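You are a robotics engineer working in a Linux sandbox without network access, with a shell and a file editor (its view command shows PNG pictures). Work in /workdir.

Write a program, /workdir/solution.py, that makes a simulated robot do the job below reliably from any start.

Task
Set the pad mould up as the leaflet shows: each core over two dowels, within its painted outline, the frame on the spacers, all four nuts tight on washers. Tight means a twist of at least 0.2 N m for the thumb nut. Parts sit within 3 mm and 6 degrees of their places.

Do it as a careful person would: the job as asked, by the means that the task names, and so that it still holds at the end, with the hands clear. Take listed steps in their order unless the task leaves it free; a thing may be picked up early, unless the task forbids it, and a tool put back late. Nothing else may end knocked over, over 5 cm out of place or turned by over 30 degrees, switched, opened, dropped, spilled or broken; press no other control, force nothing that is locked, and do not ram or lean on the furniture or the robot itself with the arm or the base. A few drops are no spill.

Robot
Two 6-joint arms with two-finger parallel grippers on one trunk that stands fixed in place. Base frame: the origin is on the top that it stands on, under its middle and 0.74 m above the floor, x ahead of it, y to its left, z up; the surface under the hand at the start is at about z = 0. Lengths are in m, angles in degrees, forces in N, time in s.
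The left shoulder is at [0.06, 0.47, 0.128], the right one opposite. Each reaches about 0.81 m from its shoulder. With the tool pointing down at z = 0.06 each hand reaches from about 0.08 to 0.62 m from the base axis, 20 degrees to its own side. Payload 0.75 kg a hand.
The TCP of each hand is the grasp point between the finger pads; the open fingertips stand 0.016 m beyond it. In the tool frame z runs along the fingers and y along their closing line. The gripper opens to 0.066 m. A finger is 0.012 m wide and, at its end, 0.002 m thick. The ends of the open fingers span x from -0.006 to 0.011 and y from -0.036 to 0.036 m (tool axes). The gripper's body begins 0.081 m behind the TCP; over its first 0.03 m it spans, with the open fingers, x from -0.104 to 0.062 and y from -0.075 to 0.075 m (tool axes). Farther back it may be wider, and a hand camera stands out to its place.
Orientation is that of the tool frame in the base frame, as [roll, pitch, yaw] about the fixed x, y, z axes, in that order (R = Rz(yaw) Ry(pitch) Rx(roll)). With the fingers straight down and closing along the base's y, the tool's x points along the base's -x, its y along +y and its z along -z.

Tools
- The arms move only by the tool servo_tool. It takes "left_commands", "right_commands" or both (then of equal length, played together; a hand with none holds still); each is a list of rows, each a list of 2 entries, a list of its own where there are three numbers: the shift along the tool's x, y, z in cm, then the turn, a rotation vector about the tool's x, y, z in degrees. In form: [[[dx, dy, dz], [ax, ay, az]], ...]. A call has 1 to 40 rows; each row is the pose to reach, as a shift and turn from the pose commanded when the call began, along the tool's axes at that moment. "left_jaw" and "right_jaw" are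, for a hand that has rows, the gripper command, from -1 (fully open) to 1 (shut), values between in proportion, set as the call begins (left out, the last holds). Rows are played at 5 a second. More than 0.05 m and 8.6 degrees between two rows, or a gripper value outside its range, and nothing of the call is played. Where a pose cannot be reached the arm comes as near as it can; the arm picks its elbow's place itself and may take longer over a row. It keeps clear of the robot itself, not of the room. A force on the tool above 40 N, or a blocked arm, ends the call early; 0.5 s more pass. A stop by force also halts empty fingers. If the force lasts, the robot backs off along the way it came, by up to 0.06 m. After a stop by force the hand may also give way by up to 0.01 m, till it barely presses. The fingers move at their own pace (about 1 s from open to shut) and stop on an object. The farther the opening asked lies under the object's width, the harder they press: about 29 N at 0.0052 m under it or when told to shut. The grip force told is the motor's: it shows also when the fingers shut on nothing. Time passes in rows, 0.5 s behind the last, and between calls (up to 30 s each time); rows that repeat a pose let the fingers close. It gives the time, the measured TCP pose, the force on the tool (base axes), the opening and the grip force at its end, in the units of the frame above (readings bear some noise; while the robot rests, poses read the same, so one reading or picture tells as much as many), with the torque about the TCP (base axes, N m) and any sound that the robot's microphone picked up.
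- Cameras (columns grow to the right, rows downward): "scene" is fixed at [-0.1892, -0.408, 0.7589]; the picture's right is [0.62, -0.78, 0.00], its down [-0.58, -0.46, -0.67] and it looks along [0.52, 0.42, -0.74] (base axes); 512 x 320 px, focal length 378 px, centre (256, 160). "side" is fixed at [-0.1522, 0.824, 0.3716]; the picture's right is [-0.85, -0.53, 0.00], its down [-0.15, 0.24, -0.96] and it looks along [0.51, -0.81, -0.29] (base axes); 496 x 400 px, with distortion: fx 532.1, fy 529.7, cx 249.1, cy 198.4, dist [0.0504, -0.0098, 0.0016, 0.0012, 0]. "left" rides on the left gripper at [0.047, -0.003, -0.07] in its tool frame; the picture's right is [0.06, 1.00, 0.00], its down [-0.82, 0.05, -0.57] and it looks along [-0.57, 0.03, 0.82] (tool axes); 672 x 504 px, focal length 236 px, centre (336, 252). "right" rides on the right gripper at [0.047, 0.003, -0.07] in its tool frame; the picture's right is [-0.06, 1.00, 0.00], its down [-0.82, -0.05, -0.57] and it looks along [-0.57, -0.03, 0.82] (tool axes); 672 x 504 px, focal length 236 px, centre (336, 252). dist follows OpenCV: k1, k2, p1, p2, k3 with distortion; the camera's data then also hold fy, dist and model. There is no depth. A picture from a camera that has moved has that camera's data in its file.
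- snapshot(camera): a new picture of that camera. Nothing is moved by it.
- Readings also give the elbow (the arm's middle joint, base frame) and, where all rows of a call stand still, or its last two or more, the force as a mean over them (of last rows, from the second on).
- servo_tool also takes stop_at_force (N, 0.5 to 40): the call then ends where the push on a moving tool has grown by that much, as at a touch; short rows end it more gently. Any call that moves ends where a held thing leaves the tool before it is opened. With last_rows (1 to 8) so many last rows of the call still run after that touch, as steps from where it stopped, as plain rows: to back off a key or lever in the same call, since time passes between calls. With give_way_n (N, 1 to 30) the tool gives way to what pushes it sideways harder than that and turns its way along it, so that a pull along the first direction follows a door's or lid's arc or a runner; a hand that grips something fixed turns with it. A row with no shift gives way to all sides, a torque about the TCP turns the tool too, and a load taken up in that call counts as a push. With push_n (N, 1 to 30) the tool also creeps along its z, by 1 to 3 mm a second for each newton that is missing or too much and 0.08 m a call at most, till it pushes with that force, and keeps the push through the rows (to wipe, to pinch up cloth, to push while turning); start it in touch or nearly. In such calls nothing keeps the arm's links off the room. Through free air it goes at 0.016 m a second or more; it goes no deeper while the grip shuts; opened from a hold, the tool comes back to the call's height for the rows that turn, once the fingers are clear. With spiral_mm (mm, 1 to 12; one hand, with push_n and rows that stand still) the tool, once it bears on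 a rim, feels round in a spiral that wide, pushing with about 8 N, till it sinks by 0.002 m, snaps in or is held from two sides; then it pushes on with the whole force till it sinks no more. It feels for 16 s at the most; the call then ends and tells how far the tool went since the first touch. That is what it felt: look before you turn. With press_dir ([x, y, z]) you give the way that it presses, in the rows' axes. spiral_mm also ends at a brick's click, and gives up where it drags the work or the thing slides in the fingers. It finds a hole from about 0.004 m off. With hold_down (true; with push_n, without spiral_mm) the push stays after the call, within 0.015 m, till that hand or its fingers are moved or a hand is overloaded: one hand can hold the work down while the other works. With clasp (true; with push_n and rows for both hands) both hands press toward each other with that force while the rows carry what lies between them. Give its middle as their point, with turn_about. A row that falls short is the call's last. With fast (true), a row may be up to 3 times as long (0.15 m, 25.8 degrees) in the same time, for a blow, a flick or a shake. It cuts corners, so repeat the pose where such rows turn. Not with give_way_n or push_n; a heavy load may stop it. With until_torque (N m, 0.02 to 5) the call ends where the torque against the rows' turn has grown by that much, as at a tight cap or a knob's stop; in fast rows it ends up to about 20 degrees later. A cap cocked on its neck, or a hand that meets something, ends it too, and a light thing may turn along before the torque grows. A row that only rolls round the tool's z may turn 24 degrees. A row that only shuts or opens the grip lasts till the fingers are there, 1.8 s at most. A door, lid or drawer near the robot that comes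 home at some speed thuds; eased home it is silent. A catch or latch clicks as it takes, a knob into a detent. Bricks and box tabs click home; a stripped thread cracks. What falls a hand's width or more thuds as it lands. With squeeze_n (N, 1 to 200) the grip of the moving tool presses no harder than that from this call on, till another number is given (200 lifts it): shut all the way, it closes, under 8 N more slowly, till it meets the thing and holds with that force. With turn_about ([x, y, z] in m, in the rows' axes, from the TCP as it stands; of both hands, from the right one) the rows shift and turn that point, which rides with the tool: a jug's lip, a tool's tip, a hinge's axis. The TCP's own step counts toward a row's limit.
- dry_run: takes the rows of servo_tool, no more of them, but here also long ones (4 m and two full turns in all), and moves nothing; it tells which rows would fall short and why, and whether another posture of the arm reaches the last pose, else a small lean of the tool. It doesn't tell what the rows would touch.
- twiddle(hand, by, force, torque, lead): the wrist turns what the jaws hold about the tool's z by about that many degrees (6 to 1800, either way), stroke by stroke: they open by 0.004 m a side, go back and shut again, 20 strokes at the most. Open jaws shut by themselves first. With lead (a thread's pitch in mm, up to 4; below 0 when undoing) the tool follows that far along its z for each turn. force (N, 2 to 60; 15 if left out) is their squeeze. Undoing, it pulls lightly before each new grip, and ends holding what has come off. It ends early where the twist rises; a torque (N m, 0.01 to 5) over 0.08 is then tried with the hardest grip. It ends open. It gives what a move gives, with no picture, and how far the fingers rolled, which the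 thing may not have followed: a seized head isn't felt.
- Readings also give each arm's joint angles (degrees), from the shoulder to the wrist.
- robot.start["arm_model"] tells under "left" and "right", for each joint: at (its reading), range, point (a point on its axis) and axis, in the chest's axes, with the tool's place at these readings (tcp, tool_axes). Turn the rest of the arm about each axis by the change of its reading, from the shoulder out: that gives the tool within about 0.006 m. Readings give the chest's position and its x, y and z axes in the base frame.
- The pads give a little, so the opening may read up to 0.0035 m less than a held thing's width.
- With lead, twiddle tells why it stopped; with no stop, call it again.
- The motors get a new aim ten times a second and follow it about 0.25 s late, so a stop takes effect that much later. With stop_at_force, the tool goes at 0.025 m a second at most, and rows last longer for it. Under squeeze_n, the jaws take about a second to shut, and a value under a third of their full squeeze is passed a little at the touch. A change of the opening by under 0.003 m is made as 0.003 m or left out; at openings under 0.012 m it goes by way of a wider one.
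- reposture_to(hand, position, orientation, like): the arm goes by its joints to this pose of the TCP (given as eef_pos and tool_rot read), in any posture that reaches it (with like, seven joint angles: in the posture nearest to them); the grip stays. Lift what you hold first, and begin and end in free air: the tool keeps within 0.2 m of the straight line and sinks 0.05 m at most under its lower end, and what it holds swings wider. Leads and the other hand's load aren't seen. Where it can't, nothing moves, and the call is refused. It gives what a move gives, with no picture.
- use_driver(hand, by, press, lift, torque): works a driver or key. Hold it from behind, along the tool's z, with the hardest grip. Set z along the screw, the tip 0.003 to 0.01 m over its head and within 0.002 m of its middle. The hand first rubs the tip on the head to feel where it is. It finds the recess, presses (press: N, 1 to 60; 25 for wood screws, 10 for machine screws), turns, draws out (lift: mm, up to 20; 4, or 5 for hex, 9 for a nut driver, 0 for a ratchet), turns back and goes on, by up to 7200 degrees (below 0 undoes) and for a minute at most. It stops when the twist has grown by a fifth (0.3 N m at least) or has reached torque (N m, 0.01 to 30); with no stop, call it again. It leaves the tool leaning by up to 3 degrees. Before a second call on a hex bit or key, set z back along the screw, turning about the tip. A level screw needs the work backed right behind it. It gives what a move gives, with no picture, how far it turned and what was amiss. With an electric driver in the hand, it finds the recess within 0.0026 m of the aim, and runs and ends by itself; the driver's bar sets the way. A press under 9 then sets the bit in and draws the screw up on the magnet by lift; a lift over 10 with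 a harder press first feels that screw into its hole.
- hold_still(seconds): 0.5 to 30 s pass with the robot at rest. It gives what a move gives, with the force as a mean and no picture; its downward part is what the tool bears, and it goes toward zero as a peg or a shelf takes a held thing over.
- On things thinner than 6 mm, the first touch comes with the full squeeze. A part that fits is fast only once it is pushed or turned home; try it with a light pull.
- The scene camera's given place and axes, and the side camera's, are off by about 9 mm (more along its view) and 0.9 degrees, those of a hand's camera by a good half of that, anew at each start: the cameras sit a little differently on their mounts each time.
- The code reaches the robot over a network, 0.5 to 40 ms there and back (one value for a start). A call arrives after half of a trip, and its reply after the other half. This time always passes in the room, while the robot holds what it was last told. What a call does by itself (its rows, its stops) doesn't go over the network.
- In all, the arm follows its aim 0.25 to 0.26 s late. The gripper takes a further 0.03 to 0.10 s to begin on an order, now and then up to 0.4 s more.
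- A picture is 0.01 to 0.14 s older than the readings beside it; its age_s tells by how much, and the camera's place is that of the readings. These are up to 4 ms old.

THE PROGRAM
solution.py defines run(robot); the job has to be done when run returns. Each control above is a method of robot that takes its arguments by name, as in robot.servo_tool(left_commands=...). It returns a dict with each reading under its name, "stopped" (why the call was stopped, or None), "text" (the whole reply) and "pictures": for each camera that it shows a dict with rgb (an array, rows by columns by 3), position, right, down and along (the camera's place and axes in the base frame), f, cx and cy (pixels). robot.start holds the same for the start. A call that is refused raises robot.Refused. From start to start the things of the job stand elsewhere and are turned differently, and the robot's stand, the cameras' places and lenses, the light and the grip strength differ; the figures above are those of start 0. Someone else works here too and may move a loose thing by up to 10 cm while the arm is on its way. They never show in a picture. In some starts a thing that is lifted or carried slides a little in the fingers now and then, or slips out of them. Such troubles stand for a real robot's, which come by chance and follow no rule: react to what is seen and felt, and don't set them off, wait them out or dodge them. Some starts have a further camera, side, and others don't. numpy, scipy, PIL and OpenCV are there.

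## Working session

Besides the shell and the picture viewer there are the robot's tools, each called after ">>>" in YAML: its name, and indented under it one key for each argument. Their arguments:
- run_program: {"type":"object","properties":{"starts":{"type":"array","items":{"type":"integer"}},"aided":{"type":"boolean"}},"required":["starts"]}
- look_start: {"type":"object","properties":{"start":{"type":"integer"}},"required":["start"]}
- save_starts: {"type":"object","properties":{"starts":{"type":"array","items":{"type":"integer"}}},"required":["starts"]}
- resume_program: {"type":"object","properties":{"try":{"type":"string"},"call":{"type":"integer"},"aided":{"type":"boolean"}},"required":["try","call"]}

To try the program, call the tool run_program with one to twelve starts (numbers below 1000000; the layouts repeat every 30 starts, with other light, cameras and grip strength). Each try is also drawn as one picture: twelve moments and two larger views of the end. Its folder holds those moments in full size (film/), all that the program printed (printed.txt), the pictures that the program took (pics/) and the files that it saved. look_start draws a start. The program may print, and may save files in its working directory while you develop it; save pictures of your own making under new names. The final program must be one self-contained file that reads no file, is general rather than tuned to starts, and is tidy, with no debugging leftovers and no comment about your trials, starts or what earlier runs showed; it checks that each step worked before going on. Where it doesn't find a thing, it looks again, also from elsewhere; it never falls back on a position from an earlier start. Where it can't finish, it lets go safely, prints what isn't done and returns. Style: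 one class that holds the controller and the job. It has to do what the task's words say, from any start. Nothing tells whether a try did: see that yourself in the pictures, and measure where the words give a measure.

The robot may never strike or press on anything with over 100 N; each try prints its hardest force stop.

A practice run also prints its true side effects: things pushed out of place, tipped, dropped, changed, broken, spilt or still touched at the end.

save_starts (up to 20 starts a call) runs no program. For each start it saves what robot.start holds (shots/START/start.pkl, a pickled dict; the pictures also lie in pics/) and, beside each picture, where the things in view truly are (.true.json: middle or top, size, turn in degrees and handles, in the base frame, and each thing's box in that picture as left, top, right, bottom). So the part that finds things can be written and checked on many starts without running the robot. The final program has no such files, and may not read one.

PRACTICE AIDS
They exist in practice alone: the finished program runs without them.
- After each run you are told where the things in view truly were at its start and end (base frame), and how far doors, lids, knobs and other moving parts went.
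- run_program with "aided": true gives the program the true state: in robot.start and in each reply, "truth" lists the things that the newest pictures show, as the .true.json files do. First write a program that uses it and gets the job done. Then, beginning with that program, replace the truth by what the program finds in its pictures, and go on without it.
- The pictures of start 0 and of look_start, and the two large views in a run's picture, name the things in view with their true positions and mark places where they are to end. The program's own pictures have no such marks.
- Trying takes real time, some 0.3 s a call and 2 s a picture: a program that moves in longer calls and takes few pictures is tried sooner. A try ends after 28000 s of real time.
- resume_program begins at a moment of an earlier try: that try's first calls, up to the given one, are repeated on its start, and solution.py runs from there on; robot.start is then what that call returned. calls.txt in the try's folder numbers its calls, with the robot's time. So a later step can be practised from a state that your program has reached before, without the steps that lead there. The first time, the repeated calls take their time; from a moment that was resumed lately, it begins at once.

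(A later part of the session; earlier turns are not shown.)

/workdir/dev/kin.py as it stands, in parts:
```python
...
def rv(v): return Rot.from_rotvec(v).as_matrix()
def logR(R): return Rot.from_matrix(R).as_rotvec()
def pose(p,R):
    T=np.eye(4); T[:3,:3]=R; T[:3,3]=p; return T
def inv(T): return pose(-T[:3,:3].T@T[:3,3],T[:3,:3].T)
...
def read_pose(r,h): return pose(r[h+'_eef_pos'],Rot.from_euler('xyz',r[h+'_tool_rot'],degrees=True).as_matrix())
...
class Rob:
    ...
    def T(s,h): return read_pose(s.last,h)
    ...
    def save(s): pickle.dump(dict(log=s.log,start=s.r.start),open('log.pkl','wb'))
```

```bash
cd /workdir; ls runs; cat runs/*_start4/printed.txt
```

```text
003_start0
004_start0
004_start4
left [0.297 0.099 0.2  ] err [ 1.6 -2.3 -2.6] [ 0.5  0.2 -0. ] F [9.7, -12.9, 3.6] [0.04, 0.11, -0.09] fk [-0.1  0.1 -0.3] dq [ 0.03  0.98 -0.95 -0.1   0.5   0.03]
left [0.327 0.129 0.14 ] err [-3.8 -1.4 -2.1] [0.2 0.1 0.2] F [6.4, -9.4, 2.3] [0.08, 0.05, 0.09] fk [-0.4 -0.2  0.1] dq [ 0.53 -0.    0.42 -0.04 -0.19  0.74]
left [0.247 0.099 0.1  ] err [ 0.5 -1.2 -2.4] [ 0.3 -0.1  0. ] F [5.3, -10.0, 0.8] [0.04, 0.14, -0.07] fk [-0.4 -0.2 -0.3] dq [ 0.12  0.52 -0.28 -0.24 -0.01  0.2 ]
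left [0.297 0.069 0.09 ] err [-3.5  0.7  0.8] [ 0.2 -0.1  0.2] F [-7.3, 11.0, -1.4] [-0.07, -0.04, 0.17] fk [-0.3  0.1 -0.3] dq [ 0.41 -0.41  0.51 -0.19  0.03  0.66]
left [0.297 0.099 0.2  ] err [-2.1  0.5 -9.1] [1.2 0.6 0.3] F [-1.4, 0.8, -5.1] [-0.14, -0.01, 0.08] fk [-0.1  0.1  0.2] dq [ 0.26  0.65  0.8  -0.15 -0.15  0.56]
left [0.327 0.129 0.14 ] err [-3.2 -0.8 -6.3] [0.4 0.1 0.2] F [7.1, -11.6, 0.6] [0.11, 0.05, 0.13] fk [-0.1  0.2 -0.3] dq [ 0.47  0.26  0.85 -0.15 -0.72  0.7 ]
left [0.247 0.099 0.1  ] err [ 1.4 -1.6 -2.6] [ 0.2 -0.1  0.1] F [5.1, -10.7, 0.2] [0.12, -0.02, 0.06] fk [-0.4 -0.2 -0.4] dq [ 0.02  0.6  -0.36 -0.21 -0.13  0.19]
left [0.297 0.069 0.09 ] err [-2.9  3.8  0.4] [ 0.1 -0.1 -0. ] F [-7.2, 11.1, -1.4] [0.0, -0.11, 0.09] fk [-0.   0.2  0.1] dq [ 0.11 -0.92  1.41 -0.1  -0.49  0.14]
left [0.297 0.099 0.2  ] err [-2.2 -0.7 -7.2] [1.  0.5 0.2] F [-0.4, -1.6, -3.5] [-0.01, 0.08, 0.13] fk [-0.3  0.3 -0.1] dq [ 0.34  0.68  0.38 -0.11  0.02  0.55]
left [0.327 0.129 0.14 ] err [-0.4 -5.3 -0.7] [ 0.  -0.1  0.1] F [4.6, -6.7, 2.1] [0.06, 0.05, 0.16] fk [-0.3  0.1  0.1] dq [ 0.53  0.74 -0.96 -0.13  0.17  0.66]
left [0.247 0.099 0.1  ] err [ 0.8 -0.8 -2.8] [ 0.4 -0.   0. ] F [6.7, -10.7, 0.2] [0.07, 0.11, -0.13] fk [-0.   0.2  0.1] dq [ 0.06  0.61 -0.33 -0.24  0.11  0.14]
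left [0.297 0.069 0.09 ] err [-5.4 -0.4  1.2] [ 0.3 -0.1  0.1] F [-7.3, 11.2, -1.5] [-0.1, -0.04, 0.13] fk [-0.   0.3  0.1] dq [ 0.71 -0.42  0.44 -0.27  0.13  0.89]
left [0.297 0.099 0.2  ] err [-2.9  0.8 -6.6] [0.9 0.4 0.1] F [-2.3, 2.2, -6.4] [-0.14, 0.01, 0.12] fk [ 0.5  0.2 -0.5] dq [ 0.33  0.26  0.89 -0.14 -0.17  0.43]
left [0.327 0.129 0.14 ] err [-0.1 -2.6 -1.4] [ 0.  -0.1 -0. ] F [5.3, -8.1, 2.6] [0.09, 0.04, 0.12] fk [-0.  -0.1  0.2] dq [ 0.26  0.39 -0.31 -0.08 -0.15  0.27]
left [0.247 0.099 0.1  ] err [ 1.8 -2.   0. ] [ 0.1 -0.2 -0.1] F [5.1, -7.5, 1.0] [0.04, 0.11, -0.09] fk [-0.3  0.  -0.5] dq [ 0.01  0.46 -0.68 -0.24  0.22 -0.01]
left [0.297 0.069 0.09 ] err [-2.2 -2.8  1.9] [ 0.2 -0.2  0.1] F [-7.2, 11.4, -1.9] [-0.09, -0.05, 0.1] fk [ 0.3 -0.1  0.6] dq [ 0.52  0.19 -0.69 -0.28  0.57  0.7 ]
left [0.297 0.099 0.2  ] err [-2.9 -0.4 -6.6] [ 0.7  0.5 -0.5] F [3.0, -4.1, -1.2] [0.1, 0.03, -0.11] fk [-0.3 -0.2  0.3] dq [ 0.33  0.39  0.7   0.04 -0.22 -0.17]
left [0.327 0.129 0.14 ] err [-1.6 -6.4  3.2] [-0.4 -0.1  0. ] F [3.0, -6.1, 3.3] [0.07, 0.06, 0.14] fk [-0.4  0.  -0.5] dq [ 0.61  0.41 -1.22  0.17  0.44  0.58]
left [0.247 0.099 0.1  ] err [ 0.5 -1.1 -4.7] [ 0.2 -0.  -0.2] F [5.4, -8.9, 1.3] [0.03, 0.1, -0.1] fk [-0.3  0.1 -0.2] dq [ 0.05  0.63  0.02 -0.1  -0.48 -0.12]
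left [0.297 0.069 0.09 ] err [-1.6  2.3  0.6] [ 0.1  0.  -0. ] F [-7.2, 11.2, -1.9] [-0.06, -0.07, 0.11] fk [-0.3 -0.1 -0.3] dq [ 0.05 -0.51  0.7  -0.05 -0.11  0.06]
left [0.297 0.099 0.2  ] err [-2.   1.1 -7.8] [ 0.9  0.6 -0.4] F [-0.3, 0.4, -5.6] [-0.02, -0.08, -0.08] fk [-0.5 -0.4 -0.1] dq [ 0.12  0.41  0.9   0.04 -0.2  -0.28]
left [0.327 0.129 0.14 ] err [-1.2 -0.9 -1.6] [0.  0.1 0.1] F [6.4, -10.2, 0.6] [0.09, 0.07, 0.15] fk [-0.6 -0.  -0.1] dq [ 0.16  0.13  0.12  0.09 -0.14  0.24]
left [0.247 0.099 0.1  ] err [ 0.6 -3.2  0.8] [-0.1 -0.2 -0. ] F [4.8, -7.3, 1.0] [0.05, 0.07, -0.11] fk [ 0.   0.1 -0.1] dq [ 0.18  0.38 -0.73 -0.12  0.15  0.22]
left [0.297 0.069 0.09 ] err [-1.2 -0.8  0.3] [ 0.1 -0.1  0.1] F [-7.7, 11.4, -1.9] [-0.07, -0.05, 0.12] fk [ 0.1  0.2 -0.5] dq [ 0.22 -0.   -0.06 -0.1   0.06  0.35]
right [ 0.3 -0.2  0.2] err [0.2 4.8 5.5] [ 0.3 -0.1  0.2] F [0.6, 2.3, 3.8] [-0.13, 0.05, -0.1] fk [-0.2  0.  -0.3] dq [ 0.41  0.43 -1.57  0.12  0.85  0.2 ]
right [ 0.3 -0.2  0.2] err [0.  2.5 0.2] [ 0.1  0.1 -0.2] F [0.4, 2.6, 0.2] [-0.01, -0.12, -0.13] fk [-0.3  0.2 -0.3] dq [ 0.21  0.36 -0.48  0.1   0.13  0.4 ]
right [ 0.4  -0.2   0.15] err [-4.7  0.6  0.5] [-0.2  0.3  0.6] F [-7.9, -5.7, -1.9] [-0.02, 0.11, 0.13] fk [0.1 0.2 0.3] dq [ 0.44 -0.41  0.51  0.03  0.26 -0.17]
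right [ 0.4  -0.2   0.15] err [-2.4  1.1 -0.7] [0.1 0.1 0. ] F [-4.1, -2.4, 0.0] [-0.03, 0.12, -0.15] fk [-0.2  0.3 -0.2] dq [ 0.27 -0.18  0.4   0.09 -0.18  0.25]
right [ 0.3  -0.05  0.2 ] err [ 0.8 -3.6  0. ] [-0.5  0.  -0.1] F [-7.1, -12.6, -4.1] [0.05, -0.07, 0.12] fk [-0.7  0.1 -0.4] dq [-0.19 -0.31  0.5  -0.25  0.24 -0.12]
right [ 0.3  -0.05  0.2 ] err [ 1.7 -2.  -0.6] [-0.5 -0.1 -0.8] F [-7.2, -12.5, -4.1] [0.08, -0.06, -0.07] fk [-0.3  0.1 -0.6] dq [-0.17  0.12 -0.07 -0.29  0.36  0.6 ]
right [0.3  0.   0.15] err [ 2.4 -3.5  0.6] [-0.4 -0.2  0.2] F [-7.0, -15.4, -3.2] [-0.12, 0.03, 0.09] fk [-0.5  0.3 -0.6] dq [-0.27 -0.32  0.45 -0.36  0.13 -0.49]
right [0.3  0.   0.15] err [ 2.9 -1.8 -0.7] [-0.7 -0.  -0.8] F [-8.8, -15.9, -4.5] [0.08, -0.04, -0.09] fk [ 0.1 -0.1  0.1] dq [-0.23  0.57 -0.86 -0.36  0.92  0.54]
right [0.25 0.03 0.12] err [ 4.3  0.1 -0.1] [-0.1 -0.4  0.1] F [3.1, 5.8, 4.2] [-0.14, 0.0, 0.14] fk [-0.4 -0.   0.2] dq [-0.27  0.42 -0.74 -0.41  0.26 -0.37]
right [0.25 0.03 0.12] err [ 3.5 -1.  -1.1] [-0.6 -0.4 -0.7] F [-1.7, -4.7, -0.2] [0.1, 0.08, -0.08] fk [-0.3 -0.1  0.2] dq [-0.19  0.5  -0.68 -0.54  0.58  0.52]
right [ 0.2 -0.1  0.1] err [ 2.4  1.5 -5.4] [-0.8 -0.   0.2] F [4.5, 11.1, -0.5] [-0.09, 0.05, 0.1] fk [-0.3  0.4 -0.2] dq [-0.1   1.22 -0.64 -0.31  0.16 -0.19]
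right [ 0.2 -0.1  0.1] err [ 1.9  0.1 -5. ] [-0.5 -0.1 -0.5] F [3.6, 10.6, -0.1] [-0.12, 0.03, -0.13] fk [-0.2 -0.1 -0. ] dq [-0.09  0.76 -0.06 -0.35 -0.24  0.54]
```

```bash
cd /workdir; cat > dev/vw.py <<'E'
import pickle, numpy as np, cv2
from PIL import Image
def load(run): return pickle.load(open(f'/workdir/runs/{run}/log.pkl','rb'))
def pics(run,cam=None,tag=None): return [e for e in load(run)['log'] if e['kind']=='pic' and cam in(None,e['cam']) and tag in (None,e['tag'])]
def grid(ims,n,f='t',scale=1,labels=None):
    ims=[cv2.resize(np.ascontiguousarray(i),None,fx=scale,fy=scale,interpolation=cv2.INTER_CUBIC if scale>1 else cv2.INTER_AREA) for i in ims]
    H=max(i.shape[0] for i in ims);W=max(i.shape[1] for i in ims)
    ims=[np.ascontiguousarray(np.pad(i if i.ndim==3 else np.dstack([i]*3),((0,H-i.shape[0]),(0,W-i.shape[1]),(0,0)))) for i in ims]
    for k,i in enumerate(ims): cv2.putText(i,str(labels[k] if labels else k),(3,14),0,0.5,(255,0,0),1)
    while len(ims)%n: ims.append(ims[0]*0)
    Image.fromarray(np.vstack([np.hstack(ims[i:i+n]) for i in range(0,len(ims),n)])).save(f'/workdir/v/{f}.png')
E
cd dev; python3 -c "
from vw import *
p=pics('004_start4','left','base')
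grid([p[i]['pic']['rgb'] for i in (1,3,7,10,11,15)],2)
"
```

```text
(no output)
```

View /workdir/v/t.png

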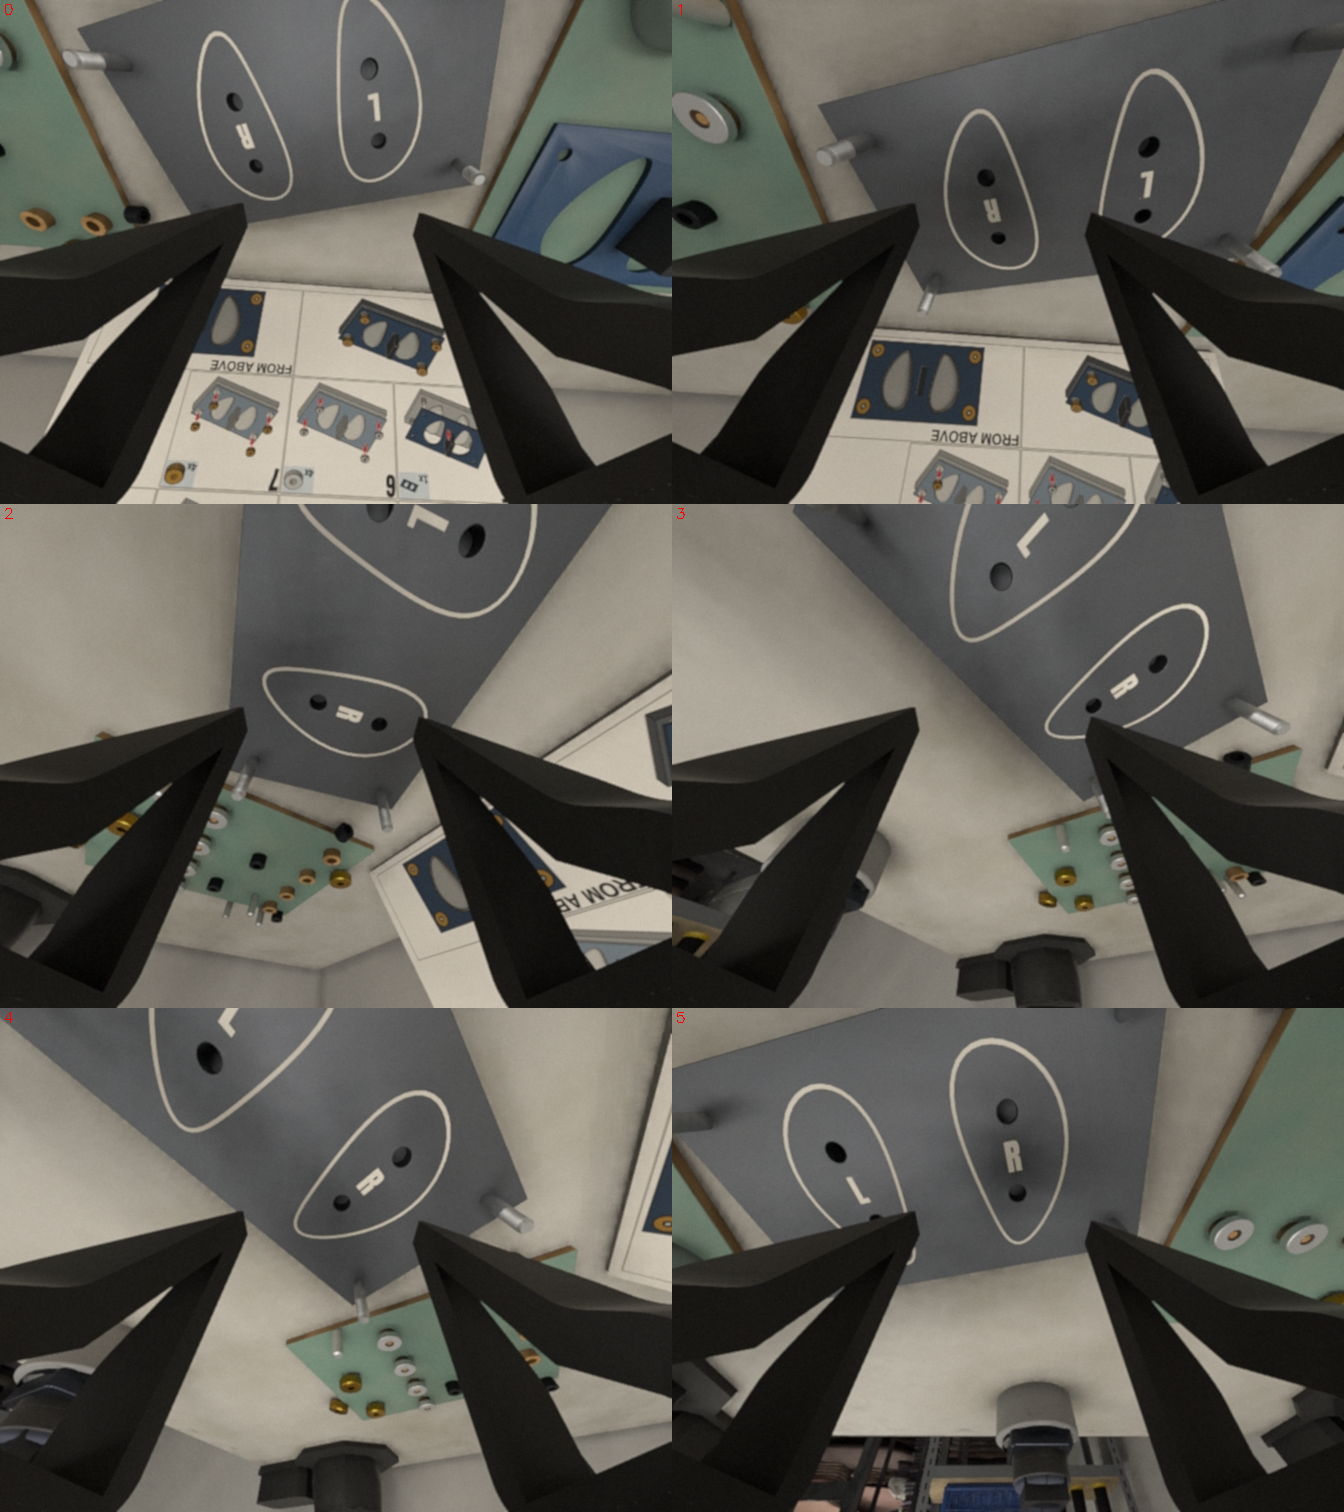

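```bash
cd /workdir/dev; cat > vis.py <<'E'
import numpy as np, cv2
from kin import *
F,CX,CY=236.2,335.5,251.5
def cam_pose(p):
    u,_,v=np.linalg.svd(np.array([p['right'],p['down'],p['along']]).T)
    return pose(p['position'],u@v)
def xf(T,P): return np.asarray(P)@T[:3,:3].T+T[:3,3]
def proj(Pc): return Pc[...,:2]/np.maximum(Pc[...,2:],1e-4)*F+[CX,CY]
def rays(uv):
    uv=np.asarray(uv,float); return np.concatenate([(uv-[CX,CY])/F,np.ones(uv.shape[:-1]+(1,))],-1)
def onplane(C,uv,z=0):
    d=rays(uv)@C[:3,:3].T; return C[:3,3]+d*((z-C[2,3])/d[...,2:])
def sample(img,uv):
    return cv2.remap(img,uv[...,0].astype(np.float32),uv[...,1].astype(np.float32),cv2.INTER_LINEAR,borderMode=cv2.BORDER_REPLICATE)
def rectify(img,C,x0,x1,y0,y1,res,z=0):
    X,Y=np.meshgrid(np.arange(x0,x1,res),np.arange(y1,y0,-res))
    uv=proj(xf(inv(C),np.dstack([X,Y,X*0+z])))
    return cv2.remap(img,uv[...,0].astype(np.float32),uv[...,1].astype(np.float32),cv2.INTER_CUBIC)
def gray(rgb): return rgb.astype(np.float32).mean(2)
def measure(g,uv,n,kind,reach,minc=4):
    """offset along n; kind +1: brighter along n, -1 darker, 0 either, 2 ridge"""
    s=np.arange(-reach-3,reach+3.01,0.5); t=n[:,::-1]*[1,-1]
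    pr=sum(sample(g,uv[:,None]+s[None,:,None]*n[:,None]+k*t[:,None]) for k in(-1,0,1))/3
    sm=cv2.GaussianBlur(pr,(9,1),1.3)
    d=sm[:,8:-4]-sm[:,4:-8]
    rid=sm[:,6:-6]-0.5*(sm[:,12:]+sm[:,:-12])
    k=kind[:,None]
    sc=np.where(k==2,rid,np.where(k==0,np.abs(d),d*k))
    s=s[6:-6]
    i=np.clip(np.argmax(sc*np.exp(-0.5*(s/(reach*0.9))**2),1),1,len(s)-2); r=np.arange(len(i))
    for _ in range(2):
        i=np.clip(i+(sc[r,i+1]>sc[r,i]).astype(int)-(sc[r,i-1]>sc[r,i]),1,len(s)-2)
    a,b,c=sc[r,i-1],sc[r,i],sc[r,i+1]
    off=s[i]+0.25*(a-c)/np.minimum(a-2*b+c,-1e-6)
    ok=(b>minc)&(b>=a)&(b>=c)
    return np.where(ok,off,0),ok,b
E
cat > b1.py <<'E'
from vis import *; from vw import *
d=pickle.load(open('../shots/0/start.pkl','rb')); p=d['pictures']['left']
uv=np.array([(609,59),(864,166),(710,501),(541,461)])/2-0.25
P=np.array([(-.12,-.07,0),(-.12,.07,0),(.12,.07,0),(.12,-.07,0)])
K=np.array([[F,0,CX],[0,F,CY],[0,0,1]])
ok,r,t=cv2.solvePnP(P,uv,K,None)
M=pose(t[:,0],rv(r[:,0])); print(proj(xf(M,P))-uv)
W=cam_pose(p)@M; print(W.round(3))
im=rectify(p['rgb'],inv(M),-.13,.13,-.08,.08,0.0002)
Image.fromarray(im).save('../v/t.png')
E
python3 b1.py
```

```text
[[ 0.01625724  0.0260751 ]
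 [ 0.02719841 -0.06669116]
 [-0.16826155  0.01061747]
 [ 0.09045368  0.04421813]]
[[ 0.967  0.245  0.074  0.318]
 [-0.246  0.969  0.003  0.084]
 [-0.07  -0.021  0.997  0.022]
 [ 0.     0.     0.     1.   ]]
```

View /workdir/v/t.png

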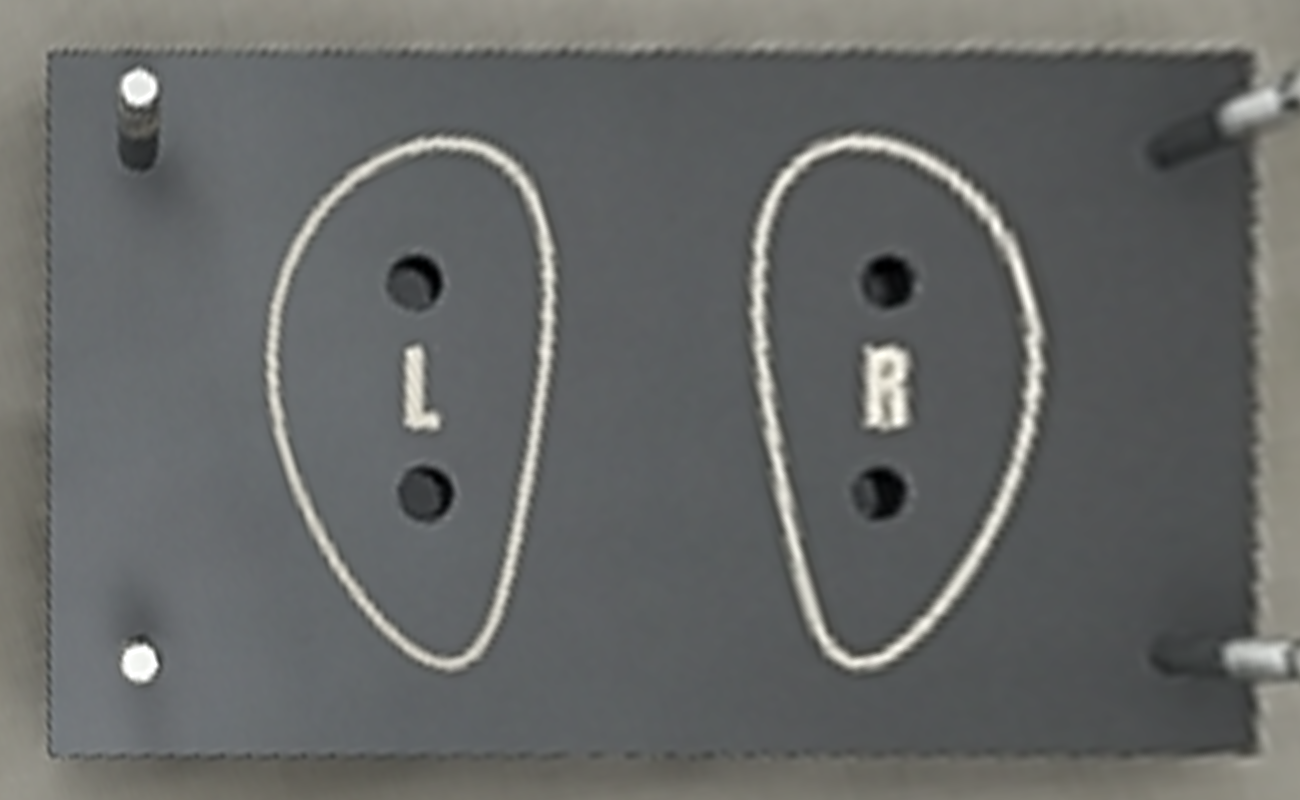

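```bash
cd /workdir/dev; cat >> vis.py <<'E'
def skew(P):
    Z=np.zeros(len(P)); return np.stack([np.stack([Z,-P[:,2],P[:,1]],1),np.stack([P[:,2],Z,-P[:,0]],1),np.stack([-P[:,1],P[:,0],Z],1)],1)
def normals(M,P,Tn):
    Pc=xf(M,P); uv=proj(Pc); t=proj(xf(M,P+Tn*1e-4))-uv; t/=np.linalg.norm(t,axis=1)[:,None]+1e-12
    return Pc,uv,t[:,::-1]*[-1,1]
def jac(M,P,n):
    Pc=xf(M,P); z=Pc[:,2]
    a=np.stack([n[:,0]*F/z,n[:,1]*F/z,-(n*Pc[:,:2]).sum(1)*F/z**2],1)@M[:3,:3]
    return np.hstack([a,np.cross(P,a)])
def track(g,M,P,Tn,kind,mask=None,reaches=(8,5,3,2,2),minc=4):
    for reach in reaches:
        Pc,uv,n=normals(M,P,Tn)
        vis=(Pc[:,2]>0.02)&(uv[:,0]>4)&(uv[:,0]<667)&(uv[:,1]>4)&(uv[:,1]<499)
        if mask is not None: vis&=sample(mask,uv[None])[0]==0
        i=np.where(vis)[0]
        off,ok,b=measure(g,uv[i],n[i],kind[i],reach,minc); i=i[ok]; tgt=uv[i]+n[i]*off[ok,None]
        for it in range(5):
            r=((tgt-proj(xf(M,P[i])))*n[i]).sum(1); J=jac(M,P[i],n[i])
            sc=max(0.25,reach*0.5*0.6**it)
            w=1/(1+(r/sc)**2)**2
            H=J.T@(J*w[:,None]); d=np.linalg.solve(H+np.diag([1e3]*3+[10]*3),J.T@(w*r))
            M=M@pose(d[:3],rv(d[3:]))
    return M,dict(i=i,r=r,w=w,n=n[i],tgt=tgt,vis=vis.sum(),H=H,good=(np.abs(r)<0.6).sum())
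def finger_mask(rgb):
    g=cv2.GaussianBlur(gray(rgb),(0,0),1); m=(g<0.3*np.percentile(g,85)).astype(np.uint8)
    m=cv2.morphologyEx(m,cv2.MORPH_OPEN,np.ones((7,7)))
    n,l=cv2.connectedComponents(m); k=np.isin(l,[a for a in np.unique(l[-3]) if a])
    k[:180]=0
    return cv2.dilate(k.astype(np.uint8),np.ones((11,11))).astype(np.float32)
def curve(P):
    return P,(lambda t:t/np.linalg.norm(t,axis=1)[:,None])(np.roll(P,-1,0)-np.roll(P,1,0))
def seg(a,b,step=0.003):
    a=np.array(a,float);b=np.array(b,float);n=int(np.linalg.norm(b-a)/step); s=(np.arange(n)+.5)/n
    return a+s[:,None]*(b-a),np.tile((b-a)/np.linalg.norm(b-a),(n,1))
def circle(c,r,n=16):
    a=np.arange(n)*2*np.pi/n; return curve(np.array(c)+r*np.stack([np.cos(a),np.sin(a),0*a],1))
def draw(rgb,uv,s=2,col=(255,0,0),im=None):
    if im is None: im=cv2.resize(rgb,None,fx=s,fy=s,interpolation=cv2.INTER_CUBIC)
    for u in uv:
        if np.abs(u).max()<2000: cv2.circle(im,tuple(int(round(x)) for x in (u+0.5)*s-0.5),1 if s>2 else 0,col,-1)
    return im
E
cat > b2.py <<'E'
from vis import *; from vw import *
from scipy.interpolate import CubicSpline
px=np.array([(445,142),(505,160),(540,215),(550,300),(540,410),(518,540),(490,630),(450,664),(400,640),(330,555),(285,460),(271,360),(290,265),(350,180),(445,142)])
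pts=np.c_[px[:,0]*0.0002-0.13,0.08-px[:,1]*0.0002][::-1]
s=np.r_[0,np.cumsum(np.linalg.norm(np.diff(pts,axis=0),axis=1))]
O=CubicSpline(s,pts,bc_type='periodic')(np.linspace(0,s[-1],96,endpoint=False)); O=np.c_[O,np.zeros(len(O))]
holes=np.array([(-.047,.0235,0),(-.045,-.0185,0),(.047,.0235,0),(.045,-.0185,0)]); hr=0.0054
def model(O,holes,hr):
    parts=[curve(O)+(2,),curve(O*[-1,1,1])+(2,)]+[circle(h,hr)+(1,) for h in holes]
    c=[(-.12,-.07,0),(.12,-.07,0),(.12,.07,0),(-.12,.07,0)]
    parts+=[seg(c[i],c[(i+1)%4],0.005)+(0,) for i in range(4)]
    return np.vstack([p[0] for p in parts]),np.vstack([p[1] for p in parts]),np.concatenate([np.full(len(p[0]),p[2]) for p in parts])
if __name__=='__main__':
  E=[]
  for run in ('004_start0','004_start4'):
    L=load(run); b=[t for t in L['start']['truth'] if t['name']=='mould base'][0]
    B=pose([b['centre'][0],b['centre'][1],0.02],Rz(b['yaw']))
    for e in pics(run,None,'base'):
        g=gray(e['pic']['rgb']); m=finger_mask(e['pic']['rgb']); C=cam_pose(e['pic']); best=None
        P,Tn,k=model(O,holes,hr)
        rid=g-cv2.medianBlur(g.astype(np.uint8),11); dt=cv2.distanceTransform((rid<20).astype(np.uint8),cv2.DIST_L2,3)
        cands=[]
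        for a in np.arange(-8,8.1,1):
          for c in np.arange(-8,8.1,1):
            M=inv(C@pose([0,0,0],rv(np.radians([a,c,0]))))@B; uv=proj(xf(M,P[:192]))
            v=(uv[:,0]>0)&(uv[:,0]<671)&(uv[:,1]>0)&(uv[:,1]<503)&(sample(m,uv[None])[0]==0)
            cands.append((np.maximum(0,5-sample(dt,uv[None])[0][v]).sum(),M))
        cands.sort(key=lambda x:-x[0])
        for _,M in cands[:6]:
            try: M,inf=track(g,M,P,Tn,k,m,reaches=(12,8,5,3,2,2))
            except Exception as x: continue
            if best is None or inf['good']>best[1]['good']: best=(M,inf)
        if best is None: continue
        M,inf=best
        if inf['good']>100 and inf['good']>0.6*inf['vis']: E.append(dict(e=e,g=g,m=m,M=M,B=B,run=run))
        print(inf['good'],inf['vis'],end='; ')
  for it in range(6):
    P,Tn,k=model(O,holes,hr); num=np.zeros(len(P));den=np.zeros(len(P))+1e-9; N=np.cross(Tn,[0,0,1])
    for x in E:
        x['M'],inf=track(x['g'],x['M'],P,Tn,k,x['m'],reaches=(2,2)); i=inf['i']
        a=(jac(x['M'],P[i],inf['n'])[:,:3]*N[i]).sum(1); num[i]+=inf['w']*a*inf['r']; den[i]+=inf['w']*a*a; x['inf']=inf
    d=num/den
    O=O+N[:96]*((num[:96]-num[96:192])/(den[:96]+den[96:192]))[:,None]
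    Fq=np.fft.rfft(O,axis=0); Fq[12:]=0; O=np.fft.irfft(Fq,axis=0)
    rr=[]
    for j in range(4):
        sl=slice(192+16*j,208+16*j); A=np.c_[N[sl,:2],np.ones(16)]; x=np.linalg.lstsq(A,d[sl],rcond=None)[0]; holes[j,:2]+=x[:2]; rr.append(x[2])
    hr+=np.mean(rr)
    print('\n',np.round(holes[:,:2]*1000,2).tolist(),hr,'edges',np.round([np.median(d[256+a:256+b])*1000 for a,b in((0,48),(48,76),(76,124),(124,152))],2),np.median([np.median(np.abs(x['inf']['r'])) for x in E]))
  pickle.dump((O,holes,hr,[{k:v for k,v in x.items() if k not in 'gm'} for x in E]),open('base.pkl','wb'))
E
time python3 b2.py
```

```text
240 352; 141 241; 232 353; 179 297; 260 376; 242 357; 209 309; 154 267; 291 393; 228 332; 178 304; 155 267; 245 362; 277 380; 149 226; 159 268; 281 388; 238 323; 166 287; 154 266; 246 370; 178 270; 205 313; 210 316; 223 331; 217 280; 100 139; 81 105; 211 309; 238 348; 234 328; 237 350; 215 344; 195 278; 57 87; 264 383; 280 406; 218 339; 204 327; 190 326; 253 365; 214 329; 185 328; 161 266; 276 377; 200 362; 172 268; 174 277; 287 397; 222 368; 155 252; 160 284; 249 359; 220 361; 152 276; 139 248; 273 395; 212 329; 200 327; 174 299; 161 231; 201 231; 29 154; 34 91; 288 381; 239 286; 231 361; 236 303; 220 335; 237 342; 33 157; 281 403; 
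 [[-46.99, 23.5], [-45.01, -18.5], [46.98, 23.53], [45.0, -18.47]] 0.005379938210755857 edges [ 0.03  0.   -0.01  0.01] 0.2683265013277768

 [[-46.99, 23.49], [-45.03, -18.49], [46.96, 23.55], [45.0, -18.44]] 0.005362961857792863 edges [ 0.03  0.01 -0.01  0.01] 0.2523481755587952

 [[-46.99, 23.49], [-45.04, -18.49], [46.94, 23.57], [45.0, -18.42]] 0.005346607135657145 edges [ 0.03  0.01 -0.01  0.01] 0.23043228687732037

 [[-46.99, 23.48], [-45.06, -18.49], [46.93, 23.58], [44.99, -18.39]] 0.005330331631006999 edges [ 0.02  0.01 -0.01  0.01] 0.21011839409909294

 [[-46.98, 23.48], [-45.07, -18.49], [46.92, 23.59], [44.97, -18.38]] 0.005314714351354274 edges [ 0.03  0.01 -0.01  0.  ] 0.2034970271746779

 [[-46.98, 23.49], [-45.08, -18.48], [46.91, 23.59], [44.96, -18.36]] 0.00530023740741177 edges [ 0.03  0.01 -0.01  0.  ] 0.1992791790899805
real	0m8.696s
user	0m8.376s
sys	0m0.488s
```

```bash
cd /workdir/dev; python3 - <<'E'
import re
s=open('vis.py').read()
a=s.index('def measure'); b=s.index('def skew')
s=s[:a]+'''def measure(g,uv,n,kind,reach,minc=4,half=None):
    """offset along n; kind +1: brighter along n, -1 darker, 0 either, 2 ridge"""
    s=np.arange(-reach-2.5,reach+2.51,0.5); t=n[:,::-1]*[1,-1]
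    def slope(at):
        pr=sum(sample(g,at[:,None]+s[None,:,None]*n[:,None]+k*t[:,None]) for k in(-1,0,1))/3
        sm=cv2.GaussianBlur(pr,(7,1),1.2)
        return sm[:,6:-2]-sm[:,2:-6]
    k=kind[:,None]
    d=slope(uv); sc=np.where(k==0,np.abs(d),d*k)
    if (kind==2).any():
        h=np.maximum(half,1.0)[:,None]*n
        a,b=slope(uv-h),-slope(uv+h)
        sc=np.where(k==2,0.5*(a+b)-0.1*np.abs(a-b),sc)
    s=s[4:-4]
    i=np.clip(np.argmax(sc*np.exp(-0.5*(s/(reach*0.9))**2),1),1,len(s)-2); r=np.arange(len(i))
    for _ in range(2):
        i=np.clip(i+(sc[r,i+1]>sc[r,i]).astype(int)-(sc[r,i-1]>sc[r,i]),1,len(s)-2)
    a,b,c=sc[r,i-1],sc[r,i],sc[r,i+1]
    off=s[i]+0.25*(a-c)/np.minimum(a-2*b+c,-1e-6)
    ok=(b>minc)&(b>=a)&(b>=c)
    return np.where(ok,off,0),ok,b
'''+s[b:]
s=s.replace("off,ok,b=measure(g,uv[i],n[i],kind[i],reach,minc);","half=np.abs(((proj(xf(M,P[i]+np.cross(Tn[i],[0,0,0.0008])))-uv[i])*n[i]).sum(1))\n        off,ok,b=measure(g,uv[i],n[i],kind[i],reach,minc,half);").replace("max(0.25,","max(0.7,")
open('vis.py','w').write(s)
E
sed -i "s/print(inf\['good'\],inf\['vis'\],end='; ')//; s/range(6):$/range(12):/" b2.py; python3 b2.py | tail -4; python3 -c "
from vis import *; from vw import *; from b2 import model
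O,holes,hr,E=pickle.load(open('base.pkl','rb'))
P,Tn,k=model(O,holes,hr)
ims=[]
for x in E[3],E[31]:
    im=draw(x['e']['pic']['rgb'],proj(xf(x['M'],P)),3); inf=x['inf']
    for t,n,r in zip(inf['tgt'],inf['n'],inf['r']): cv2.line(im,tuple(np.round((t+.5)*3-.5).astype(int).tolist()),tuple(np.round((t+.5+n*r*10)*3-.5).astype(int).tolist()),(0,255,0))
    ims.append(im[:750,200:1800])
grid(ims,1,scale=0.8)
"
```

```text
 [[-47.07, 23.82], [-45.03, -18.11], [46.86, 23.88], [44.85, -18.11]] 0.00529665629887591 edges [ 0.03 -0.02 -0.01  0.  ] 0.10651888199664056

 [[-47.07, 23.84], [-45.03, -18.09], [46.86, 23.9], [44.85, -18.09]] 0.005298001120671393 edges [ 0.03 -0.02 -0.01  0.  ] 0.1066523336584993
```

View /workdir/v/t.png

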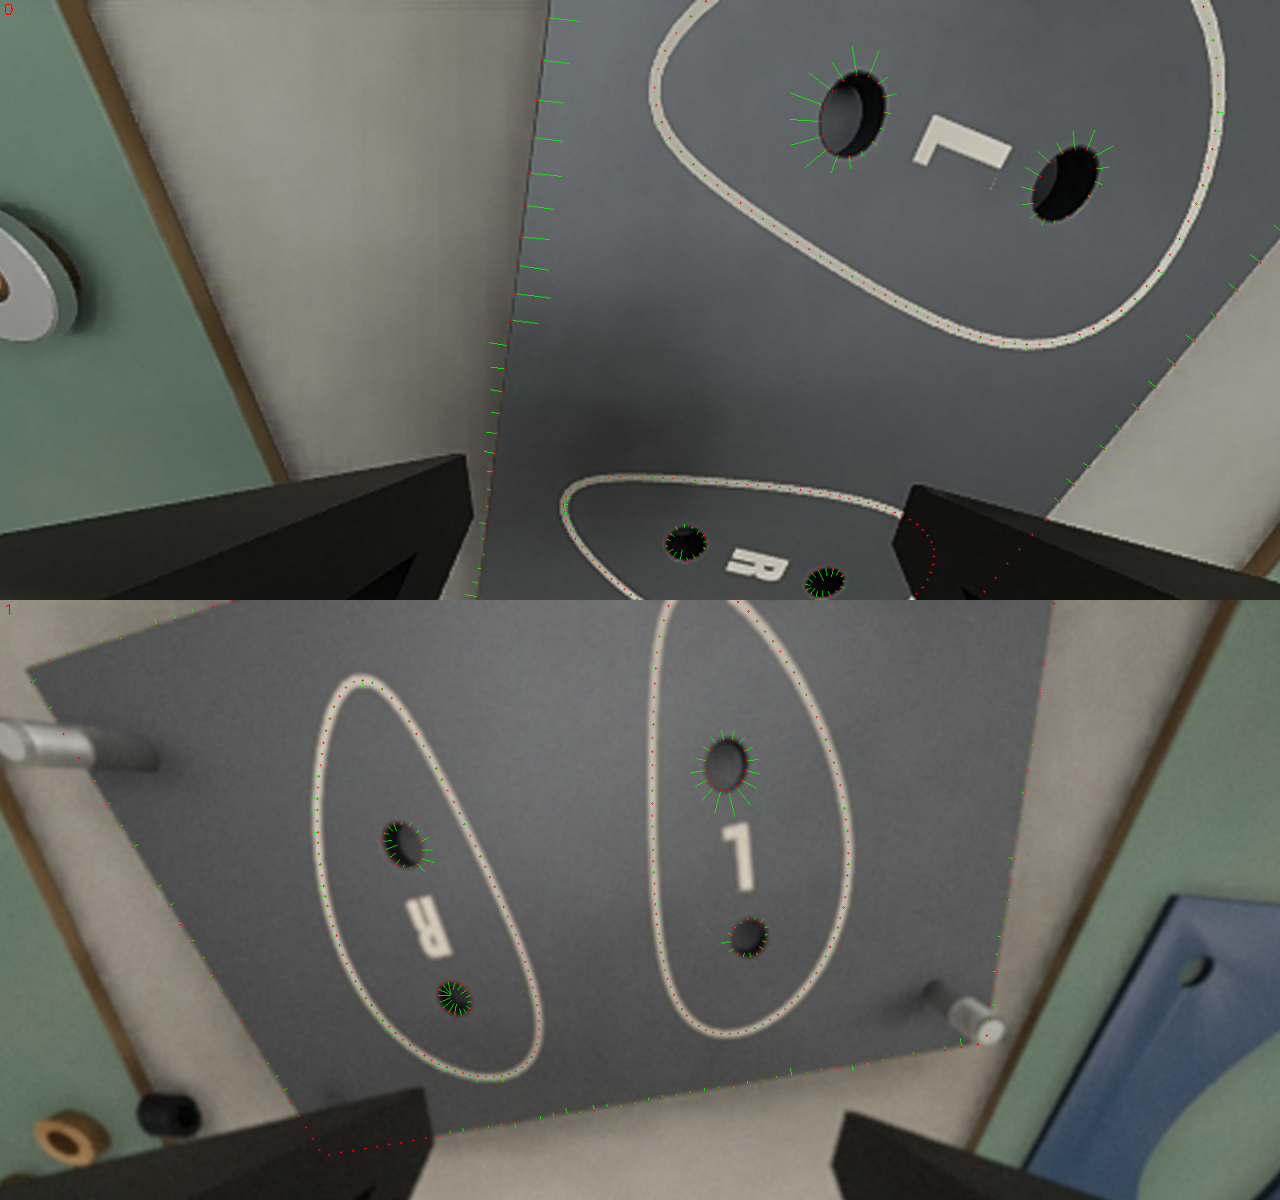

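```bash
cd /workdir/dev; cat > b3.py <<'E'
from vis import *; from vw import *; from b2 import model
O,holes,hr,E=pickle.load(open('base.pkl','rb'))
for x in E: x['m']=finger_mask(x['e']['pic']['rgb'])
O0,h0=O.copy(),holes.copy()
for gam,dz in((1,0),(2.2,0),(1,0.0005),(2.2,0.0005),(1,-.0005)):
  O=O0.copy();holes=h0.copy();O[:,2]=dz
  for x in E: x['g']=150*(gray(x['e']['pic']['rgb'])/150)**gam
  for it in range(14):
    P,Tn,k=model(O,holes,hr); num=np.zeros(len(P));den=np.zeros(len(P))+1e-9; N=np.cross(Tn,[0,0,1])
    for x in E:
        x['M'],inf=track(x['g'],x['M'],P,Tn,k,x['m'],reaches=(2,)); i=inf['i']
        a=(jac(x['M'],P[i],inf['n'])[:,:3]*N[i]).sum(1); num[i]+=inf['w']*a*inf['r']; den[i]+=inf['w']*a*a; x['inf']=inf
    d=num/den
    e=[np.median(d[256+a:256+b]) for a,b in((0,48),(48,76),(76,124),(124,152))]
    O=O+N[:96]*((num[:96]-num[96:192])/(den[:96]+den[96:192]))[:,None]
    Fq=np.fft.rfft(O,axis=0); Fq[12:]=0; O=np.fft.irfft(Fq,axis=0)
    rr=[]
    for j in range(4):
        sl=slice(192+16*j,208+16*j); A=np.c_[N[sl,:2],np.ones(16)]; x=np.linalg.lstsq(A,d[sl],rcond=None)[0]; holes[j,:2]+=x[:2]; rr.append(x[2])
    hr+=np.mean(rr)
    for X in (O,holes): X[:,1]+=2*(e[0]-e[2])/2; X[:,:2]*=1-2*(e[0]+e[2]+e[1]+e[3])/0.38
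  print(gam,dz,np.round(holes[:,:2]*1000,2).tolist(),round(hr,5),np.round(np.array(e)*1000,2))
  for run in ('004_start0','004_start4'):
   for cam in ('left','right'):
    X=[x for x in E if x['run']==run and x['e']['cam']==cam]
    print('   ',[np.round(np.median(np.concatenate([np.abs(x['inf']['r'][(x['inf']['i']>=a)&(x['inf']['i']<b)]) for x in X])),3).item() for a,b in((0,192),(192,256),(256,999))],end='')
  print()
  pickle.dump((O,holes,hr,[{k:v for k,v in x.items() if k not in 'gm'} for x in E]),open(f'base_{gam}_{dz}.pkl','wb'))
E
python3 b3.py
```

```text
1 0 [[-47.06, 23.99], [-45.05, -17.94], [46.85, 24.04], [44.86, -17.95]] 0.00531 [ 0.01 -0.03  0.01  0.  ]
    [0.064, 0.219, 0.129]    [0.1, 0.606, 0.158]    [0.061, 0.292, 0.145]    [0.071, 0.392, 0.12]
2.2 0 [[-47.07, 23.92], [-45.06, -18.04], [46.88, 23.98], [44.9, -18.02]] 0.00546 [ 0.01 -0.02  0.01  0.  ]
    [0.066, 0.17, 0.131]    [0.086, 0.298, 0.116]    [0.053, 0.167, 0.132]    [0.073, 0.3, 0.123]
1 0.0005 [[-47.02, 23.94], [-45.02, -18.0], [46.84, 23.98], [44.87, -18.0]] 0.00531 [ 0.02 -0.03  0.02 -0.  ]
    [0.043, 0.206, 0.098]    [0.058, 0.596, 0.094]    [0.05, 0.275, 0.121]    [0.054, 0.375, 0.098]
2.2 0.0005 [[-47.04, 23.9], [-45.03, -18.08], [46.88, 23.94], [44.89, -18.05]] 0.00546 [ 0.02 -0.03  0.02 -0.01]
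    [0.042, 0.147, 0.104]    [0.045, 0.28, 0.075]    [0.044, 0.159, 0.113]    [0.057, 0.232, 0.106]
1 -0.0005 [[-47.06, 23.99], [-45.02, -17.93], [46.83, 24.06], [44.83, -17.92]] 0.00531 [ 0.   -0.02  0.    0.01]
    [0.084, 0.284, 0.166]    [0.137, 0.664, 0.202]    [0.069, 0.294, 0.154]    [0.108, 0.508, 0.143]
```

```bash
cd /workdir/dev; sed -i 's/for gam,dz in(.*):$/for gam,dz in((2.2,0.0003),(2.2,0.0007),(2.2,0.001),(2.8,.0005)):/' b3.py; python3 b3.py; cat > k1.py <<'E'
from vis import *; from vw import *
from scipy.optimize import least_squares
O,holes,hr,E=pickle.load(open('base_2.2_0.0005.pkl','rb'))
np.set_printoptions(precision=2,suppress=True,linewidth=170)
def se(x): return pose(x[:3],rv(x[3:6]))
for run in ('004_start0','004_start4'):
  st=load(run)['start']
  for h in ('left','right'):
    X=[x for x in E if x['run']==run and x['e']['cam']==h]
    arm=Arm(st,h); X0=inv(read_pose(st,h))@cam_pose(st['pictures'][h])
    for x in X:
        x['C']=cam_pose(x['e']['pic']); x['T']=x['C']@inv(X0); x['q']=arm.ik(x['T'],np.radians(x['e']['r'][h+'_joint angles'])[IDX])
    print(run,h,len(X))
    if run=='004_start4':
      for x in X[::2]:
        Ct=x['B']@inv(x['M']); Tt=Ct@inv(X0)
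        print('  q',np.degrees(x['q']).round(0),'dp',(Tt[:3,3]-x['T'][:3,3])*1000,'dr',np.degrees(logR(Tt[:3,:3]@x['T'][:3,:3].T)),'dq',np.degrees(arm.ik(Tt,x['q'])-x['q']))
E
python3 k1.py
```

```text
2.2 0.0003 [[-47.06, 23.91], [-45.04, -18.07], [46.88, 23.95], [44.89, -18.05]] 0.00546 [ 0.01 -0.03  0.01 -0.  ]
    [0.05, 0.152, 0.114]    [0.059, 0.285, 0.091]    [0.046, 0.163, 0.117]    [0.055, 0.242, 0.105]
2.2 0.0007 [[-47.02, 23.89], [-45.0, -18.09], [46.87, 23.92], [44.87, -18.07]] 0.00546 [ 0.01 -0.02  0.02 -0.01]
    [0.039, 0.148, 0.099]    [0.042, 0.275, 0.075]    [0.045, 0.15, 0.113]    [0.06, 0.234, 0.113]
2.2 0.001 [[-46.99, 23.87], [-44.96, -18.1], [46.86, 23.9], [44.85, -18.08]] 0.00546 [ 0.02 -0.02  0.02 -0.01]
    [0.047, 0.149, 0.106]    [0.058, 0.273, 0.098]    [0.049, 0.151, 0.124]    [0.078, 0.239, 0.127]
2.8 0.0005 [[-47.04, 23.88], [-45.02, -18.1], [46.88, 23.91], [44.88, -18.08]] 0.00551 [ 0.02 -0.02  0.02 -0.01]
    [0.043, 0.138, 0.109]    [0.043, 0.199, 0.079]    [0.044, 0.136, 0.116]    [0.058, 0.215, 0.109]
004_start0 left 20
004_start0 right 10
004_start4 left 17
  q [57. 17. 73. -0. 91. 57.] dp [ 0.8  -3.63 -3.04] dr [-1.79 -0.9   1.29] dq [ 0.08 -0.72  1.66  0.19 -2.93  1.36]
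  q [63. 15. 95. -0. 70. 63.] dp [-0.49 -4.78 -2.66] dr [-1.83 -0.83  1.28] dq [ 0.33 -0.33  1.06  0.05 -2.73  1.59]
  q [53. 16. 86. -0. 78. -7.] dp [ 1.42 -5.14 -2.98] dr [-1.59 -0.99  1.25] dq [ 0.19 -0.16  0.83  0.16 -2.53  1.41]
  q [ 64.  15.  95.  -0.  70. -56.] dp [-0.46 -8.57 -3.04] dr [-1.61 -0.86  1.24] dq [ 0.61  0.41  0.03 -0.09 -2.25  1.89]
  q [  58.   16.   75.   -0.   90. -122.] dp [-2.32 -7.86 -3.48] dr [-1.38 -1.11  1.26] dq [ 0.89 -0.11  0.82 -0.21 -2.45  2.17]
  q [  63.   15.   95.   -0.   70. -117.] dp [-2.64 -8.93 -2.53] dr [-1.6  -0.9   1.24] dq [ 0.92  0.26  0.15 -0.15 -2.23  2.23]
  q [ 53.  16.  84.   0.  79. -37.] dp [ 1.23 -5.94 -3.26] dr [-1.57 -1.    1.3 ] dq [ 0.29 -0.06  0.76  0.12 -2.55  1.56]
  q [52. 16. 86.  0. 78. 82.] dp [-0.5  -2.84 -3.04] dr [-1.66 -1.18  1.23] dq [ 0.25 -0.85  1.86  0.07 -3.05  1.47]
  q [60. 24. 82. -0. 73. 90.] dp [-0.56 -3.63 -3.02] dr [-1.81 -0.9   1.25] dq [ 0.24 -0.6   1.6   0.11 -3.02  1.46]
004_start4 right 9
  q [49.  1. 93.  0. 86. 48.] dp [-3.15 -7.56  3.5 ] dr [-0.64  1.11  0.38] dq [-0.64 -0.71  0.19  0.4   1.73 -1.04]
  q [60. 26. 59. -0. 96. 60.] dp [-4.33 -7.58  3.94] dr [-0.85  0.74  0.3 ] dq [-0.09 -1.13  1.07  0.21  1.17 -0.37]
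  q [63. 37. 50. -0. 94. 62.] dp [-3.79 -7.37  3.  ] dr [-0.74  0.82  0.32] dq [-0.15 -1.32  1.76  0.38  0.61 -0.45]
  q [69. 39. 51. -0. 90. 69.] dp [-4.1  -8.17  3.1 ] dr [-0.78  0.64  0.35] dq [-0.02 -1.66  2.36  0.32  0.25 -0.38]
  q [ 69.  12. 101.  -0.  68.  10.] dp [  3.29 -12.6    3.04] dr [-1.04  0.94  0.32] dq [-1.36 -1.24  1.15  0.49  1.39 -1.87]
```

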